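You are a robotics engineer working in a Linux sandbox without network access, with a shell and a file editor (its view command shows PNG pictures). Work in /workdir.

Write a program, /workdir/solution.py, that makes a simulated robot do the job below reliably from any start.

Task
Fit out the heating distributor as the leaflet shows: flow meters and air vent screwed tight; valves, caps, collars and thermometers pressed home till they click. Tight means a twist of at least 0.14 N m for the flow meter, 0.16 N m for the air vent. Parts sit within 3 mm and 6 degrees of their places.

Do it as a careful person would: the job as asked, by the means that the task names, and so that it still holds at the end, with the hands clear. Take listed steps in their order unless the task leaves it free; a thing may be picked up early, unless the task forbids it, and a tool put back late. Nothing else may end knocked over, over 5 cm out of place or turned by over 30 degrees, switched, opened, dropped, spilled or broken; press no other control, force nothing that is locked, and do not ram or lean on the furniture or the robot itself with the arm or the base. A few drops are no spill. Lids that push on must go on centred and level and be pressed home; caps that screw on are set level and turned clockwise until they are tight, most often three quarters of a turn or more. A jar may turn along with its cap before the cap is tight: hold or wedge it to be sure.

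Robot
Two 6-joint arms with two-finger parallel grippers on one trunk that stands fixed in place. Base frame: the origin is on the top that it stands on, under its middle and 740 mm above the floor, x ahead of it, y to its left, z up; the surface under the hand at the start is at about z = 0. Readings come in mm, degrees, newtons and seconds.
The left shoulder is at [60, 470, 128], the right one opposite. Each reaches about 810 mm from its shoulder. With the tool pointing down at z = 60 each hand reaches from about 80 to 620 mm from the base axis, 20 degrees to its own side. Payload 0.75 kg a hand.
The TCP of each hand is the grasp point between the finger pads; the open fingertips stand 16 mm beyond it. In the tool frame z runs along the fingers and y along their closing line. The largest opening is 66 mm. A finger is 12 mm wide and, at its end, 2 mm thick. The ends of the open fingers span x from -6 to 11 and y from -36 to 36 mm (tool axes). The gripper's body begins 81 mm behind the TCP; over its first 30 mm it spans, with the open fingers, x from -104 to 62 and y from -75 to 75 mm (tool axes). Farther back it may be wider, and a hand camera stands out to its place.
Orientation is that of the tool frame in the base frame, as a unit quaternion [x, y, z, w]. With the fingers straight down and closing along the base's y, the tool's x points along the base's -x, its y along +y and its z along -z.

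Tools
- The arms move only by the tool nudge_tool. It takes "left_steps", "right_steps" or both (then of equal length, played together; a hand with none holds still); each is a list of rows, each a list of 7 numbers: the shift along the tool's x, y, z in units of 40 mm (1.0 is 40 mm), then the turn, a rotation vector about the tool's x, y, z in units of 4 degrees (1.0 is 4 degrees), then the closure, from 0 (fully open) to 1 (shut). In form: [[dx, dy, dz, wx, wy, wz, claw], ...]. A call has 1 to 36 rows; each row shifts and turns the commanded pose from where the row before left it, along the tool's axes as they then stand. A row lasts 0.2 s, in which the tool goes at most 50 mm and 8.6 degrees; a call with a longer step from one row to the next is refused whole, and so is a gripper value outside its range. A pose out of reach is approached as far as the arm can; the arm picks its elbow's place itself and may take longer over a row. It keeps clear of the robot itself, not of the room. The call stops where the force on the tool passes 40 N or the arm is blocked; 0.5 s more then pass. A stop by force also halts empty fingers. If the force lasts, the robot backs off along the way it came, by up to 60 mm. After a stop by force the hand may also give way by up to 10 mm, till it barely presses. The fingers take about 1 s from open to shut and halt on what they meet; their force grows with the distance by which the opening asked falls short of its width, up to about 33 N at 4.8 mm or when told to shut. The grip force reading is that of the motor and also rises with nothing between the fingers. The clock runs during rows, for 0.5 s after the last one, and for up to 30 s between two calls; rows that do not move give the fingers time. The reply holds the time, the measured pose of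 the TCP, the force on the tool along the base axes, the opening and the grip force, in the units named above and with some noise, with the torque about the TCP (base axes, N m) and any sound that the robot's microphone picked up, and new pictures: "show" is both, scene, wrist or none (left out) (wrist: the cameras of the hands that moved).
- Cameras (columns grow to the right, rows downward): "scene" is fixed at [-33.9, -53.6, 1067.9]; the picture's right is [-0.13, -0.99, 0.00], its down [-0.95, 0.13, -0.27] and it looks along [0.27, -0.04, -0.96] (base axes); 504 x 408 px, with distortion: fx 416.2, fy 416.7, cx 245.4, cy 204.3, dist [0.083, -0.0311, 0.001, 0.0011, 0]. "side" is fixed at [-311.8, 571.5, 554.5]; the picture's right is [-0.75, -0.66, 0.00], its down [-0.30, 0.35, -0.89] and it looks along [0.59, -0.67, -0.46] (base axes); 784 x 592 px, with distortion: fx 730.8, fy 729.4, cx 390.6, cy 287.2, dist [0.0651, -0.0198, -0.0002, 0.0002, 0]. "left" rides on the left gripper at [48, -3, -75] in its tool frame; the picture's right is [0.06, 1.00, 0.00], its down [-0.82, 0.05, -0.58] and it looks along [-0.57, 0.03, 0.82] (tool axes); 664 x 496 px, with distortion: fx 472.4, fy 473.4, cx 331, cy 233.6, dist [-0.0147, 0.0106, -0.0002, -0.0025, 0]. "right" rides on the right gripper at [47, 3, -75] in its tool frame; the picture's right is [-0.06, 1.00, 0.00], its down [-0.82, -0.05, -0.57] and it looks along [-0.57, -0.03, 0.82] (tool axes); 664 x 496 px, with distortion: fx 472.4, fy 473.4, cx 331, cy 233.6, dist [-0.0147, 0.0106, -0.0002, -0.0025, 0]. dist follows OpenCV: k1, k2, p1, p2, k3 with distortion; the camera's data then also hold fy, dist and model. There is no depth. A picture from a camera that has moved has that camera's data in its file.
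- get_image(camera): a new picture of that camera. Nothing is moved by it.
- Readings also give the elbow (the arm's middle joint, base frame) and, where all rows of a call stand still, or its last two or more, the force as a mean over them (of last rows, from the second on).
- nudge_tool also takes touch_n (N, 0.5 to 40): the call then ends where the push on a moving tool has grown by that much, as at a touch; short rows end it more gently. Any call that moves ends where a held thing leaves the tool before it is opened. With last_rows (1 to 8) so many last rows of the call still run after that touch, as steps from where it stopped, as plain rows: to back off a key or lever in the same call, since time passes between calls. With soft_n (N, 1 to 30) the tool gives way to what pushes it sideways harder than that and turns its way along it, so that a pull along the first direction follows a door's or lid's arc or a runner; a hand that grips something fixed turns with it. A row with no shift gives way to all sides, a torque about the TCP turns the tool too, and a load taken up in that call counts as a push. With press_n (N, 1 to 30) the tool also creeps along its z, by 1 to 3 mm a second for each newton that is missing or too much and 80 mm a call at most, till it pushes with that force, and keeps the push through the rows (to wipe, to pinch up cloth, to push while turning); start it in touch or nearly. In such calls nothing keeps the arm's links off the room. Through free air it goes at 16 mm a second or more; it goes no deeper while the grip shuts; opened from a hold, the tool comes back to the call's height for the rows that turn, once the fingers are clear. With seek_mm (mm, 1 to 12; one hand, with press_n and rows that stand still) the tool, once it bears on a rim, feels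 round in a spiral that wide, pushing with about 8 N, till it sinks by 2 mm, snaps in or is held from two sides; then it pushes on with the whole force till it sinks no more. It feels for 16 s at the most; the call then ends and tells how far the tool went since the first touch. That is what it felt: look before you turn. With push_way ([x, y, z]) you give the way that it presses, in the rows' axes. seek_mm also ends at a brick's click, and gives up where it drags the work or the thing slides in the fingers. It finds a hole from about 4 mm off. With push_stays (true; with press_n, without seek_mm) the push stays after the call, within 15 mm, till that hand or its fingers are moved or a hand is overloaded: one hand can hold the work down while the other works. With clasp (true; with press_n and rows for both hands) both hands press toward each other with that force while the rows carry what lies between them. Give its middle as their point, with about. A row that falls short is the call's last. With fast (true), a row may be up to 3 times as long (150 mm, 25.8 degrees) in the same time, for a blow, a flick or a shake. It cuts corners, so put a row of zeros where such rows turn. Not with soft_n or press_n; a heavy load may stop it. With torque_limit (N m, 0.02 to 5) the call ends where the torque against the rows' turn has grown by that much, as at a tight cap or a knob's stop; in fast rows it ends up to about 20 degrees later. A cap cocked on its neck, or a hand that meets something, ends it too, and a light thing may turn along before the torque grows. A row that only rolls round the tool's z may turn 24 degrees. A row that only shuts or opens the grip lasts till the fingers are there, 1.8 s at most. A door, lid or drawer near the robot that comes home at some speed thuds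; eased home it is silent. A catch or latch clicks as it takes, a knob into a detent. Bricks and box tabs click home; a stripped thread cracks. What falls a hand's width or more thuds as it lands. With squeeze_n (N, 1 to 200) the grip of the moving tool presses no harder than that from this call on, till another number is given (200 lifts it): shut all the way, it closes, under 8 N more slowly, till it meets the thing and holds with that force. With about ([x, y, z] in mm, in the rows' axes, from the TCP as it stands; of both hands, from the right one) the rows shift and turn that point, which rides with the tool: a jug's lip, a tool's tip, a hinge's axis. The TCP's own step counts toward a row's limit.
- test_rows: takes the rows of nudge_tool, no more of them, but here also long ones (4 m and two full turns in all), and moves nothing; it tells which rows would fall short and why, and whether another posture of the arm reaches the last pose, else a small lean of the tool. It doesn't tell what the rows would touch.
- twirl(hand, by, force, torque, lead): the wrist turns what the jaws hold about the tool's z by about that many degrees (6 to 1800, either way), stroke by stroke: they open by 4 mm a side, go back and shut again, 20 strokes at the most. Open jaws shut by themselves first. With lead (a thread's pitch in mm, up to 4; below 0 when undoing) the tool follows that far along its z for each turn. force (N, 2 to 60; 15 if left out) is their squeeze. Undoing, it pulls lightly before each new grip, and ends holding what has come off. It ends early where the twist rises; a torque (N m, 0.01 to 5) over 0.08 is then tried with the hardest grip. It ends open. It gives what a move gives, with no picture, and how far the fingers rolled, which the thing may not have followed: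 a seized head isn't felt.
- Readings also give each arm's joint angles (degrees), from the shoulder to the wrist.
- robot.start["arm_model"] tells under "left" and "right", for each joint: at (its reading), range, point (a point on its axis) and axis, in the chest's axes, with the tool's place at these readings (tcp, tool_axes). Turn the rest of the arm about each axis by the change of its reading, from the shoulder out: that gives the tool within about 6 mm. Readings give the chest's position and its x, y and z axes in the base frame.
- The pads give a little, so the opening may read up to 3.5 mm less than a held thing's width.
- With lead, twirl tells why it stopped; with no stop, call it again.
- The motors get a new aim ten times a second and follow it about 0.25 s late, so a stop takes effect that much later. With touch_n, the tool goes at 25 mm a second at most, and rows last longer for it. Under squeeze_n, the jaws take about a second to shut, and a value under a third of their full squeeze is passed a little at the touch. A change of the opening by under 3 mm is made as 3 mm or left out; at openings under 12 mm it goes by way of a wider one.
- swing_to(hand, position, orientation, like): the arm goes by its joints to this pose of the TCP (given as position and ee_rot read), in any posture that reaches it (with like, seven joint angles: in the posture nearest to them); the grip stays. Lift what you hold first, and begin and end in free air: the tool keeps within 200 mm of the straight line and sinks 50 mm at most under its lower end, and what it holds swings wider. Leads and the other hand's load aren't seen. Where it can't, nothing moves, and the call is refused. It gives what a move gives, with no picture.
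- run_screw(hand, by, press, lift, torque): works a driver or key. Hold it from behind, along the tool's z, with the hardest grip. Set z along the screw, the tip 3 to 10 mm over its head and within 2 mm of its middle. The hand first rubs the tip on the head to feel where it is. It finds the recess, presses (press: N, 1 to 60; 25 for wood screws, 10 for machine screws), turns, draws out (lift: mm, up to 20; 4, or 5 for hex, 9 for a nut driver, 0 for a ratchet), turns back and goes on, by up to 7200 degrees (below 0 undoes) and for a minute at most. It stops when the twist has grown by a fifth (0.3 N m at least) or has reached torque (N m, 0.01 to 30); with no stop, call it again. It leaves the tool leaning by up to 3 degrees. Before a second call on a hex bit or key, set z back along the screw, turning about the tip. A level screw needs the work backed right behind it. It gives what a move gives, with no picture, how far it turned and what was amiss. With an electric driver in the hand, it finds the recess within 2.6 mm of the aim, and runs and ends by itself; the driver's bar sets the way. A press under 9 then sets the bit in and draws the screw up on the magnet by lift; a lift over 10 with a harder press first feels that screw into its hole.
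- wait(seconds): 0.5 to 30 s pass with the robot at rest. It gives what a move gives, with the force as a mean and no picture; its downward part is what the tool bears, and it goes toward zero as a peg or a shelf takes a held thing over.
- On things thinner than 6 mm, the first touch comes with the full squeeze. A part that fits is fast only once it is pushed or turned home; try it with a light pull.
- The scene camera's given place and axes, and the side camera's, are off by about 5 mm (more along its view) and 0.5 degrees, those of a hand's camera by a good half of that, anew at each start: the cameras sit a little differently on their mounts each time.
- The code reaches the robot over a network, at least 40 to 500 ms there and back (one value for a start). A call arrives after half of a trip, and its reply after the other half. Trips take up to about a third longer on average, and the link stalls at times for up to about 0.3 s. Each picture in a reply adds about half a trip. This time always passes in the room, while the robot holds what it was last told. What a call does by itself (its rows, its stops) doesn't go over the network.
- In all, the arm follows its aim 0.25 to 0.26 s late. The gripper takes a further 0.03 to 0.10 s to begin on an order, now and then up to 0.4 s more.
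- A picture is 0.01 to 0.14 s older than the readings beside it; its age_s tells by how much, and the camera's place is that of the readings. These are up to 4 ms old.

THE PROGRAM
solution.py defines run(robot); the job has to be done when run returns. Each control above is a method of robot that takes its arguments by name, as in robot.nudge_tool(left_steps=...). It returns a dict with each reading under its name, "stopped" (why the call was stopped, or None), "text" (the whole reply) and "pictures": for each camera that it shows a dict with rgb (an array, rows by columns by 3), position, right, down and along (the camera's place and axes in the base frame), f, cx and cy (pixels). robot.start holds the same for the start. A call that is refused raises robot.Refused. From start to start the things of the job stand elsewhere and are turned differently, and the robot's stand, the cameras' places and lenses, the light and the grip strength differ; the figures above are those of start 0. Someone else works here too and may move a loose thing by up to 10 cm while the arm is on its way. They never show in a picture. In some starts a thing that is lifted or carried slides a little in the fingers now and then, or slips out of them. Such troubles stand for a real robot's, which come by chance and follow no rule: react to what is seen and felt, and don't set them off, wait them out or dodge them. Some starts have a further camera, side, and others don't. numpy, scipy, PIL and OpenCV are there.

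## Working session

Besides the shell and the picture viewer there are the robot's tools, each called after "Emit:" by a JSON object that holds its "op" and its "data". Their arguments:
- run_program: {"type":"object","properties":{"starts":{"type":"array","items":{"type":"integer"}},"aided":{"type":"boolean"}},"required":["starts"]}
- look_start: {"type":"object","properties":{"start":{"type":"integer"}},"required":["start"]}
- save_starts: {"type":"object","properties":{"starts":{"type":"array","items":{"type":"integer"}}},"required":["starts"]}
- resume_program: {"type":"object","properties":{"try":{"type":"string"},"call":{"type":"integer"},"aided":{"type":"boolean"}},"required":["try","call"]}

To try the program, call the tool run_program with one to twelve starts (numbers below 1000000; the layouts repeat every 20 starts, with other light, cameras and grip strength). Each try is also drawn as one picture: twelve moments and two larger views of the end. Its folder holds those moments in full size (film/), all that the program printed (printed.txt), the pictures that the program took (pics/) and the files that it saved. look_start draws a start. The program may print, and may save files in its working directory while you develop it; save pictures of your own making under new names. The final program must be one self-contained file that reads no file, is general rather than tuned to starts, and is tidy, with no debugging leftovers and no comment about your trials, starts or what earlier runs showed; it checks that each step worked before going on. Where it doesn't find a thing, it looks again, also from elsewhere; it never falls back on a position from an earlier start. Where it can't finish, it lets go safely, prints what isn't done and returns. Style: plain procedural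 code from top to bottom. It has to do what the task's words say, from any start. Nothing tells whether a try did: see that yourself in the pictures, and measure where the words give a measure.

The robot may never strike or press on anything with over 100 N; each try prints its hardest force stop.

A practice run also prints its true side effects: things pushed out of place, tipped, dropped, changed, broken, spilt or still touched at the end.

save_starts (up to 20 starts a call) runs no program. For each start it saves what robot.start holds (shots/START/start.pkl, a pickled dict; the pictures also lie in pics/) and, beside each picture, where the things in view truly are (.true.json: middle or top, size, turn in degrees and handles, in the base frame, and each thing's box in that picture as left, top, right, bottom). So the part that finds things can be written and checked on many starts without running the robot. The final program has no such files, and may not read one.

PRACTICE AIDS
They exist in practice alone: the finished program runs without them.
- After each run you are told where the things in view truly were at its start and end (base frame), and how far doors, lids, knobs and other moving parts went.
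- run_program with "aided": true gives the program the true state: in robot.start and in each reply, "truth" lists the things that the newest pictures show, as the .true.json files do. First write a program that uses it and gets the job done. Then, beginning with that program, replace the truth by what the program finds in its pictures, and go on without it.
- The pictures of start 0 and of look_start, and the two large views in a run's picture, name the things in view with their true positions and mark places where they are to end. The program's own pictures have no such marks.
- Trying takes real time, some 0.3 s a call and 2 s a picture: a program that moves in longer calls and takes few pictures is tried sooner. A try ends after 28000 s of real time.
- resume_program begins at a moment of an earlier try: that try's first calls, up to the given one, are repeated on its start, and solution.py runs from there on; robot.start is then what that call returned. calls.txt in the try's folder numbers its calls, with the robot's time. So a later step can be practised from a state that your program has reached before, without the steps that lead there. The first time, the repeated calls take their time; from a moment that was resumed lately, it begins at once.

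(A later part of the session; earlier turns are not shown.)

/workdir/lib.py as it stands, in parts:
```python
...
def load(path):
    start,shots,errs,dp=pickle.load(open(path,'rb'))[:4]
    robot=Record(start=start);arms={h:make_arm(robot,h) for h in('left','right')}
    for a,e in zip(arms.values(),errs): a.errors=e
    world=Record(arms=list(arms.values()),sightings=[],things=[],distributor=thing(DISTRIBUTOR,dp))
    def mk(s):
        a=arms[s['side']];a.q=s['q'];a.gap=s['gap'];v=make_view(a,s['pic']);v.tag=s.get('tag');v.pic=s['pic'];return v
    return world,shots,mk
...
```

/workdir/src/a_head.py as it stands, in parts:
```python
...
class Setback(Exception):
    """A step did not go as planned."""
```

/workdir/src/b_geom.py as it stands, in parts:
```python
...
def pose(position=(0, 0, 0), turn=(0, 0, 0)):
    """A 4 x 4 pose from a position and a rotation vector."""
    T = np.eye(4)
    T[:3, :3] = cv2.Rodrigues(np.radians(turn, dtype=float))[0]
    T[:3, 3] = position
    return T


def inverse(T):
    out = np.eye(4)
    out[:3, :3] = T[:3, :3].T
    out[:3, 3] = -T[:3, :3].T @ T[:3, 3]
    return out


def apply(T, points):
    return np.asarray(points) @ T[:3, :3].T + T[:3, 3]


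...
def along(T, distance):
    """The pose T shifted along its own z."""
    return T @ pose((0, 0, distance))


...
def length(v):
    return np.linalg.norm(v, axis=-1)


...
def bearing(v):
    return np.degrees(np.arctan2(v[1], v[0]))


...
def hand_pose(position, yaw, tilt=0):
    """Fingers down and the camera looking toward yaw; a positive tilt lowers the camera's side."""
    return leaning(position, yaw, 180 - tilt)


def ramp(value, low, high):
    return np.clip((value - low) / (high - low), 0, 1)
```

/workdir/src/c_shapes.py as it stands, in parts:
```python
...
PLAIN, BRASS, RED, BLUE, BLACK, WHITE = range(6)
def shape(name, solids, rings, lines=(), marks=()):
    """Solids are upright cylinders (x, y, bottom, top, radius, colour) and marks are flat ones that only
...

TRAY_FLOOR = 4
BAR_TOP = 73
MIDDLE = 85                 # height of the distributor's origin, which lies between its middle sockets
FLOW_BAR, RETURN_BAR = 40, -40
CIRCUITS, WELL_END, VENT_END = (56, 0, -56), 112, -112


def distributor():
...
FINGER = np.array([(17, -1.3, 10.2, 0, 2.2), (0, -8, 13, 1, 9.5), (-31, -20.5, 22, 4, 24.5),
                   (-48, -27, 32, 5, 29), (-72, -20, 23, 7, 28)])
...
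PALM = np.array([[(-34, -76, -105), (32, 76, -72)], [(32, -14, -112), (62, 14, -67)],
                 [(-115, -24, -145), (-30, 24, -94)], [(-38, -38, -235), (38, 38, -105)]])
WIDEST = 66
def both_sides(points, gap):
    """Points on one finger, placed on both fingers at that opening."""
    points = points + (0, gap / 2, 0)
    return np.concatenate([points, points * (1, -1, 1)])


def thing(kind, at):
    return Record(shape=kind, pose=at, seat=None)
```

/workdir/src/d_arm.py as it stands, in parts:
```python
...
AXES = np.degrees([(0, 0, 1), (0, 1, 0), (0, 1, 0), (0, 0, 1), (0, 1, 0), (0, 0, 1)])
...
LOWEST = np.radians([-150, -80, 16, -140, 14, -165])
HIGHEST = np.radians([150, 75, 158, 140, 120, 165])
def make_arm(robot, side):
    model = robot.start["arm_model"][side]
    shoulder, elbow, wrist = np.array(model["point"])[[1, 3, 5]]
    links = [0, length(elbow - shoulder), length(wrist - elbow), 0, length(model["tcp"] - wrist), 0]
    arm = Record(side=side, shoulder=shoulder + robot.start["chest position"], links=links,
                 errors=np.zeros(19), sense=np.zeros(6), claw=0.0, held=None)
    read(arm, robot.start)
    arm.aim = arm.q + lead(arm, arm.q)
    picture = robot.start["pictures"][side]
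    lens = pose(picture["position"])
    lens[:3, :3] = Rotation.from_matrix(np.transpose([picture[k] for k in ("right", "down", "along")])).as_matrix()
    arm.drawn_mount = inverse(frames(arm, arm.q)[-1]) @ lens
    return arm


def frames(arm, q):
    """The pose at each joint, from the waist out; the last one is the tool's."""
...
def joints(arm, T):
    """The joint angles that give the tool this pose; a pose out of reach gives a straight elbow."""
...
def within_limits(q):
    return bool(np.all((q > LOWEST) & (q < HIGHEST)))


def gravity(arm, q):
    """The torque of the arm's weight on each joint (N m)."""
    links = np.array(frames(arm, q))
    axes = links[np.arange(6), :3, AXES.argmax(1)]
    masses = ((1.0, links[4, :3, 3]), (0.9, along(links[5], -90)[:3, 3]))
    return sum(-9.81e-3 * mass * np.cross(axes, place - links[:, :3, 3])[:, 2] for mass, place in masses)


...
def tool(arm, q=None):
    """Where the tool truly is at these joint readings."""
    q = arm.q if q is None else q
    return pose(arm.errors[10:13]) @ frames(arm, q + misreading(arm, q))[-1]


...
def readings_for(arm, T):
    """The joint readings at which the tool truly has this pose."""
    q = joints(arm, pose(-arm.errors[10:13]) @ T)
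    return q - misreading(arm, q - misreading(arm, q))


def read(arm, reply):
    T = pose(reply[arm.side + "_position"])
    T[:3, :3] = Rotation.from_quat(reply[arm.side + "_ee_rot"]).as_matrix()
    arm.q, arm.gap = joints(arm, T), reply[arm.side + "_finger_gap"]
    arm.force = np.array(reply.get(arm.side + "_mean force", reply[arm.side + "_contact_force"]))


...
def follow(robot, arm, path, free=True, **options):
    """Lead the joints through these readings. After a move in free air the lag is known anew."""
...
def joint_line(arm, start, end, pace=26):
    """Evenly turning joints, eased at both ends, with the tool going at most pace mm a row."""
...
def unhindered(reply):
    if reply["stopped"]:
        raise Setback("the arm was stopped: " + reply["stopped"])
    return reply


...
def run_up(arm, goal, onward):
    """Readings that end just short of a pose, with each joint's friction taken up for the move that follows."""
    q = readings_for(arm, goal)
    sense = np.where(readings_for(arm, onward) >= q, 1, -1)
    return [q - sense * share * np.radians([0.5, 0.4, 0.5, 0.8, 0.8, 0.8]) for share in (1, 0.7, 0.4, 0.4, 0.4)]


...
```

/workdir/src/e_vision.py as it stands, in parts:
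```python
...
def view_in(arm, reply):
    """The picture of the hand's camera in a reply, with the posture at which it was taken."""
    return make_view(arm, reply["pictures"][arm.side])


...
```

```bash
cd /workdir; cp -r src old/src_ctx3; python3 - <<'E'
import re
def sub(f,a,b,n=1):
    s=open(f).read(); assert s.count(a)>=1,(f,a); open(f,'w').write(s.replace(a,b) if n==0 else s.replace(a,b,n))
# shapes
sub('src/c_shapes.py','''def thing(kind, at):
    return Record(shape=kind, pose=at, seat=None)''','''def thing(kind, at):
    return Record(shape=kind, pose=at)''')
sub('src/c_shapes.py','''TRAY_FLOOR = 4
''','''TRAY_FLOOR = 4
TRAY_SIZE = np.array([118.5, 131])      # from its middle
TRAY_RIMS = np.array([[(-118.5, -131, 0), (-114, 131, 12)], [(114, -131, 0), (118.5, 131, 12)],
                      [(-118.5, -131, 0), (118.5, -126.5, 12)], [(-118.5, 126.5, 0), (118.5, 131, 12)]])
TRAY_NESTS = {"left": [(0, 0), (0, 78), (0, -78), (70, 0)], "right": [(0, 0), (0, 78), (0, -78), (70, 78), (70, -78)]}

''')
# arm
sub('src/d_arm.py','''claw=0.0, held=None)''','''claw=0.0, held=None, parked=False, clicks=0)''')
sub('src/d_arm.py','''def gravity(arm, q):
    """The torque of the arm's weight on each joint (N m)."""
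    links = np.array(frames(arm, q))
    axes = links[np.arange(6), :3, AXES.argmax(1)]
    masses = ((1.0, links[4, :3, 3]), (0.9, along(links[5], -90)[:3, 3]))
    return sum(-9.81e-3 * mass * np.cross(axes, place - links[:, :3, 3])[:, 2] for mass, place in masses)
''','''def leverage(links, point):
    """The torque on each joint (N m) of one newton that pulls a point down."""
    return -1e-3 * np.cross(links[np.arange(6), :3, AXES.argmax(1)], point - links[:, :3, 3])[:, 2]


def gravity(arm, q):
    """The torque of the arm's weight on each joint."""
    links = np.array(frames(arm, q))
    return 9.81 * (leverage(links, links[4, :3, 3]) + 0.9 * leverage(links, along(links[5], -90)[:3, 3]))
''')
sub('src/d_arm.py','''    arm.force = np.array(reply.get(arm.side + "_mean force", reply[arm.side + "_contact_force"]))
''','''    arm.twist = -reply[arm.side + "_moment"] @ T[:3, 2]
''')
sub('src/d_arm.py','''    read(arm, reply)
    if reply["stopped"]:
''','''    read(arm, reply)
    arm.parked = False
    arm.clicks += "snap" in reply.get("heard", "")
    if reply["stopped"]:
''')
E
cat > src/f_room.py <<'E'


# ---------------------------------------------------------------- keeping clear

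# Boxes (low and high corner) that the hands stay out of: round the robot's trunk, behind the trays, and the bars.
ROOM = np.array([[(-200, -70, 0), (70, 70, 900)], [(475, -900, 0), (900, 900, 420)]])
BARS = np.array([[(-60, -156, -90), (60, 156, BAR_TOP - MIDDLE)], [(-80, -100, -90), (80, 100, 6 - MIDDLE)]])
WALL_CORNER = np.array([(435, -900, 0), (900, -445, 900)])       # its y is reckoned from the middle of the bench
ARM_BASE = shape("arm base", [(0, 0, -128, 90, 115, PLAIN)], [])


def finger_points():
    heights = np.r_[17, 14, 10:-73:-6]
    x0, x1, y0, y1 = (np.interp(-heights, -FINGER[:, 0], column) for column in FINGER.T[1:])
    return np.vstack([np.c_[x0 + share * (x1 - x0), y, heights] for share in np.linspace(0, 1, 4) for y in (y0, y1)])


def palm_points():
    points = []
    for low, high in PALM:
        grid = np.array(list(product(*(np.linspace(a, b, int((b - a) / 13) + 2) for a, b in zip(low, high)))))
        points.append(grid[np.any((grid == low) | (grid == high), axis=1)])
    return np.vstack(points)


FINGER_POINTS, PALM_POINTS = finger_points(), palm_points()


def rim_points(item):
    angles = np.linspace(0, 2 * np.pi, 10, endpoint=False)
    return apply(item.pose, [(x + radius * np.cos(a), y + radius * np.sin(a), z)
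                             for x, y, low, high, radius, _ in item.shape.solids for z in (low, high) for a in angles])


def outside_by(excess):
    return length(np.maximum(excess, 0)) + np.minimum(excess.max(-1), 0)


def box_distance(boxes, points):
    return outside_by(np.maximum(boxes[:, 0] - points[:, None], points[:, None] - boxes[:, 1])).min(1)


def thing_distance(item, points):
    local, solids = apply(inverse(item.pose), points)[:, None], item.shape.solids
    sideways = length(local[..., :2] - solids[:, :2]) - solids[:, 4]
    lengthways = np.maximum(solids[:, 2] - local[..., 2], local[..., 2] - solids[:, 3])
    return outside_by(np.stack([sideways, lengthways], -1)).min(1)


def floor_at(world, point):
    """The height of the tray or the bench under a point."""
    on_tray = any(np.all(np.abs(apply(inverse(tray), point)[:2]) < TRAY_SIZE) for tray in world.trays.values())
    return TRAY_FLOOR if on_tray else 0


def distance_to_room(world, points, spared=(), floor=TRAY_FLOOR):
    """How far each point is from the nearest obstacle; small things count only nearby."""
    gaps = np.minimum(points[:, 2] - floor, box_distance(np.vstack([ROOM, [WALL_CORNER + (0, world.middle, 0)]]), points))
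    for arm in world.arms:
        gaps = np.minimum(gaps, thing_distance(thing(ARM_BASE, pose(arm.shoulder)), points))

    def count(near, distance):
        if near.any():
            gaps[near] = np.minimum(gaps[near], distance(points[near]))

    beside_bars = box_distance(BARS[:1], apply(inverse(world.distributor.pose), points))
    count(beside_bars < 120, lambda some: box_distance(BARS, apply(inverse(world.distributor.pose), some)))
    count(beside_bars < 95, lambda some: thing_distance(world.distributor, some))
    for tray in world.trays.values():
        count(points[:, 2] < 40, lambda some: box_distance(TRAY_RIMS, apply(inverse(tray), some)))
    for item in world.things:
        if not any(item is other for other in spared):
            count(length(points - item.pose[:3, 3]) < item.shape.half + 45, lambda some: thing_distance(item, some))
    return gaps


def clearance(world, hand, gap, held=None, spared=(), floor=TRAY_FLOOR):
    """The room to spare round the hand and what it holds. Points far from the fingertips need more of it."""
    points = np.vstack([both_sides(FINGER_POINTS, gap), PALM_POINTS] + ([rim_points(held)] if held else []))
    return (distance_to_room(world, apply(hand, points), spared, floor) - 0.04 * np.maximum(-points[:, 2], 0)).min()


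def route(world, arm, start, end):
    """A free way by the joints, with the arm lifted and drawn in as much as it needs, or None."""
    def room(q):
        return clearance(world, tool(arm, q), max(arm.gap, WIDEST * (1 - arm.claw)), arm.held)

    def is_open(first, last, needed):
        return all(room(q) >= needed for q in joint_line(arm, first, last, 14)[1:-1])

    def detours(q):
        needed = min(room(q) - 2, 12)
        lifts = [q + np.radians([0, -back, bend, 0, 0, 0]) for back, bend in ((7, 0), (15, 0), (28, 8), (45, 25), (60, 45))]
        return [(q, needed)] + [(lift, 12) for lift in lifts if lift[1] > LOWEST[1] and lift[2] < HIGHEST[2]]

    ups, downs = detours(start), detours(end)
    for i, k in sorted(product(range(len(ups)), range(len(downs))), key=sum):
        legs = [(start, ups[i][0], ups[0][1])] * (i > 0) + [(ups[i][0], downs[k][0], min(ups[i][1], downs[k][1]))]
        legs += [(downs[k][0], end, downs[0][1])] * (k > 0)
        if all(is_open(*leg) for leg in legs):
            return [q for first, last, _ in legs for q in joint_line(arm, first, last)]
    return None


def park(robot, world, arm):
    """Take an arm out of the way, over its own side of the bench."""
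    if not arm.parked:
        path = route(world, arm, arm.q, readings_for(arm, hand_pose(arm.shoulder + (230, 0, 110), 0)))
        if path is None:
            raise Setback("no free way back")
        unhindered(follow(robot, arm, path))
        arm.parked = True


def make_way(robot, world, arm):
    for other in world.arms:
        if other is not arm:
            park(robot, world, other)


def arrive(robot, world, arm, goal, onward):
    """Travel to a pose, ready to go on toward another, and take a picture there."""
    make_way(robot, world, arm)
    ending = run_up(arm, goal, onward)
    path = route(world, arm, arm.q, ending[0]) if within_limits(ending[0]) else None
    if path is None:
        raise Setback("no free way")
    return view_in(arm, unhindered(follow(robot, arm, path + ending[1:], show="wrist")))


def strain(arm, hand):
    """How awkward a pose is for the arm: near its full reach, its wrist nearly straight, or far wound up."""
    q = joints(arm, hand)
    if not within_limits(q):
        return np.inf
    _, _, bend, roll, pitch, twist = np.degrees(q)
    return 6 * ramp(-bend, -55, -15) ** 2 + 3 * ramp(-pitch, -35, -14) ** 2 + (roll / 150) ** 2 + (twist / 170) ** 4


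def looking_at(point, distance, yaw, tilt):
    """The hand's pose from which a point shows just beyond the open fingertips."""
    return hand_pose(point, yaw, tilt) @ pose(-np.array((48, 0, -75)) - distance * np.array((-0.47, 0, 0.88)))


def view_from(robot, world, arm, point, distance, turn=0, tilt=0, margin=15):
    """Look at a point, as nearly as is safe with this tilt and this turn from the arm's own direction."""
    make_way(robot, world, arm)
    outward = bearing(point - arm.shoulder)
    offers = [(looking_at(point, distance + back, outward + turn + more_turn, tilt + more_tilt),
               (more_turn / 40) ** 2 + (more_tilt / 15) ** 2 + back / 20)
              for back, more_turn, more_tilt in product((0, 30, 70), range(-160, 181, 20), range(-30, 31, 10))]
    for cost, hand in sorted(((cost + strain(arm, hand), hand) for hand, cost in offers), key=lambda offer: offer[0]):
        if np.isfinite(cost) and clearance(world, hand, WIDEST, arm.held) > margin:
            path = route(world, arm, arm.q, readings_for(arm, hand))
            if path is not None:
                return view_in(arm, unhindered(follow(robot, arm, path + path[-1:] * 2, show="wrist")))
    raise Setback("no place to look from")
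E
python3 - <<'E'
import pickle,json,glob
import numpy as np
for i in (0,1,2,5):
    T={}
    for f in glob.glob(f'/workdir/shots/{i}/pics/*.true.json'):
        for t in json.load(open(f))['things']: T[(t['name'],tuple(t['centre']))]=t
    print(i,[(t['name'][:9],[round(v) for v in t['centre']],t['yaw'],t['tilt']) for t in T.values()])
s=pickle.load(open('shots/0/start.pkl','rb')); print(s.keys())
E
```

```text
0 [('heating d', [290, -45, 47], -90.0, 0), ('valve ins', [338, 341, 21], -90.0, 0), ('valve cap', [268, 341, 18], -90.0, 0), ('flow mete', [329, -246, 19], -121.0, 87), ('locking c', [247, -262, 10], 167.0, 0), ('valve ins', [324, 228, 16], 68.0, 81), ('valve cap', [296, 277, 18], 148.0, 0), ('flow mete', [311, -340, 16], -42.0, 99), ('locking c', [260, -365, 10], -90.0, 0), ('valve ins', [240, 289, 16], 19.0, 81), ('valve cap', [240, 176, 18], 161.0, 0), ('flow mete', [330, -443, 37], -90.0, 0), ('locking c', [260, -443, 10], -90.0, 0), ('air vent', [400, -443, 37], -90.0, 0), ('red therm', [400, -287, 23], -90.0, 0), ('blue ther', [407, 263, 23], -90.0, 0)]
1 [('heating d', [309, 40, 47], -89.0, 0), ('valve ins', [331, 434, 21], -89.0, 0), ('valve cap', [261, 433, 18], -89.0, 0), ('flow mete', [313, -173, 16], -64.0, 99), ('locking c', [255, -155, 10], -76.0, 0), ('valve ins', [359, 309, 16], 6.0, 81), ('valve cap', [281, 329, 18], -69.0, 0), ('flow mete', [364, -269, 16], -115.0, 99), ('locking c', [245, -250, 10], -41.0, 0), ('valve ins', [339, 247, 16], 158.0, 81), ('valve cap', [274, 270, 18], 96.0, 0), ('flow mete', [330, -343, 37], -90.0, 0), ('locking c', [260, -343, 10], -90.0, 0), ('air vent', [400, -343, 37], -90.0, 0), ('red therm', [400, -187, 23], -90.0, 0), ('blue ther', [403, 358, 23], -89.0, 0)]
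2 [('heating d', [316, 10, 47], -91.0, 0), ('valve ins', [330, 393, 21], -90.0, 0), ('valve cap', [260, 393, 18], -90.0, 0), ('flow mete', [351, -204, 19], -87.0, 87), ('locking c', [281, -233, 10], -16.0, 0), ('valve ins', [307, 342, 16], -118.0, 81), ('valve cap', [240, 306, 18], 70.0, 0), ('flow mete', [351, -296, 16], -26.0, 99), ('locking c', [260, -315, 10], -90.0, 0), ('valve ins', [324, 285, 16], 88.0, 87), ('valve cap', [282, 209, 18], -141.0, 0), ('flow mete', [330, -393, 37], -90.0, 0), ('locking c', [260, -393, 10], -90.0, 0), ('air vent', [400, -393, 37], -90.0, 0), ('red therm', [400, -237, 23], -90.0, 0), ('blue ther', [400, 315, 23], -90.0, 0)]
5 [('heating d', [320, 0, 47], -90.0, 0), ('valve ins', [330, 393, 21], -90.0, 0), ('valve cap', [260, 393, 18], -90.0, 0), ('flow mete', [330, -237, 37], -90.0, 0), ('locking c', [272, -203, 10], -112.0, 0), ('valve ins', [363, 203, 15], 71.0, 81), ('valve cap', [242, 287, 18], -77.0, 0), ('flow mete', [373, -300, 16], 16.0, 99), ('locking c', [266, -300, 10], -24.0, 0), ('valve ins', [364, 253, 15], 163.0, 81), ('valve cap', [279, 221, 18], -172.0, 0), ('flow mete', [330, -393, 37], -90.0, 0), ('locking c', [260, -393, 10], -90.0, 0), ('air vent', [400, -393, 37], -90.0, 0), ('red therm', [400, -237, 23], -90.0, 0), ('blue ther', [400, 315, 23], -90.0, 0)]
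dict_keys(['stopped', 'text', 'time_s', 'left_position', 'left_ee_rot', 'left_contact_force', 'left_moment', 'left_finger_gap', 'left_grasp_force', 'left_joint angles', 'left_elbow', 'right_position', 'right_ee_rot', 'right_contact_force', 'right_moment', 'right_finger_gap', 'right_grasp_force', 'right_joint angles', 'right_elbow', 'chest position', 'chest axes', 'pictures', 'arm_model'])
```

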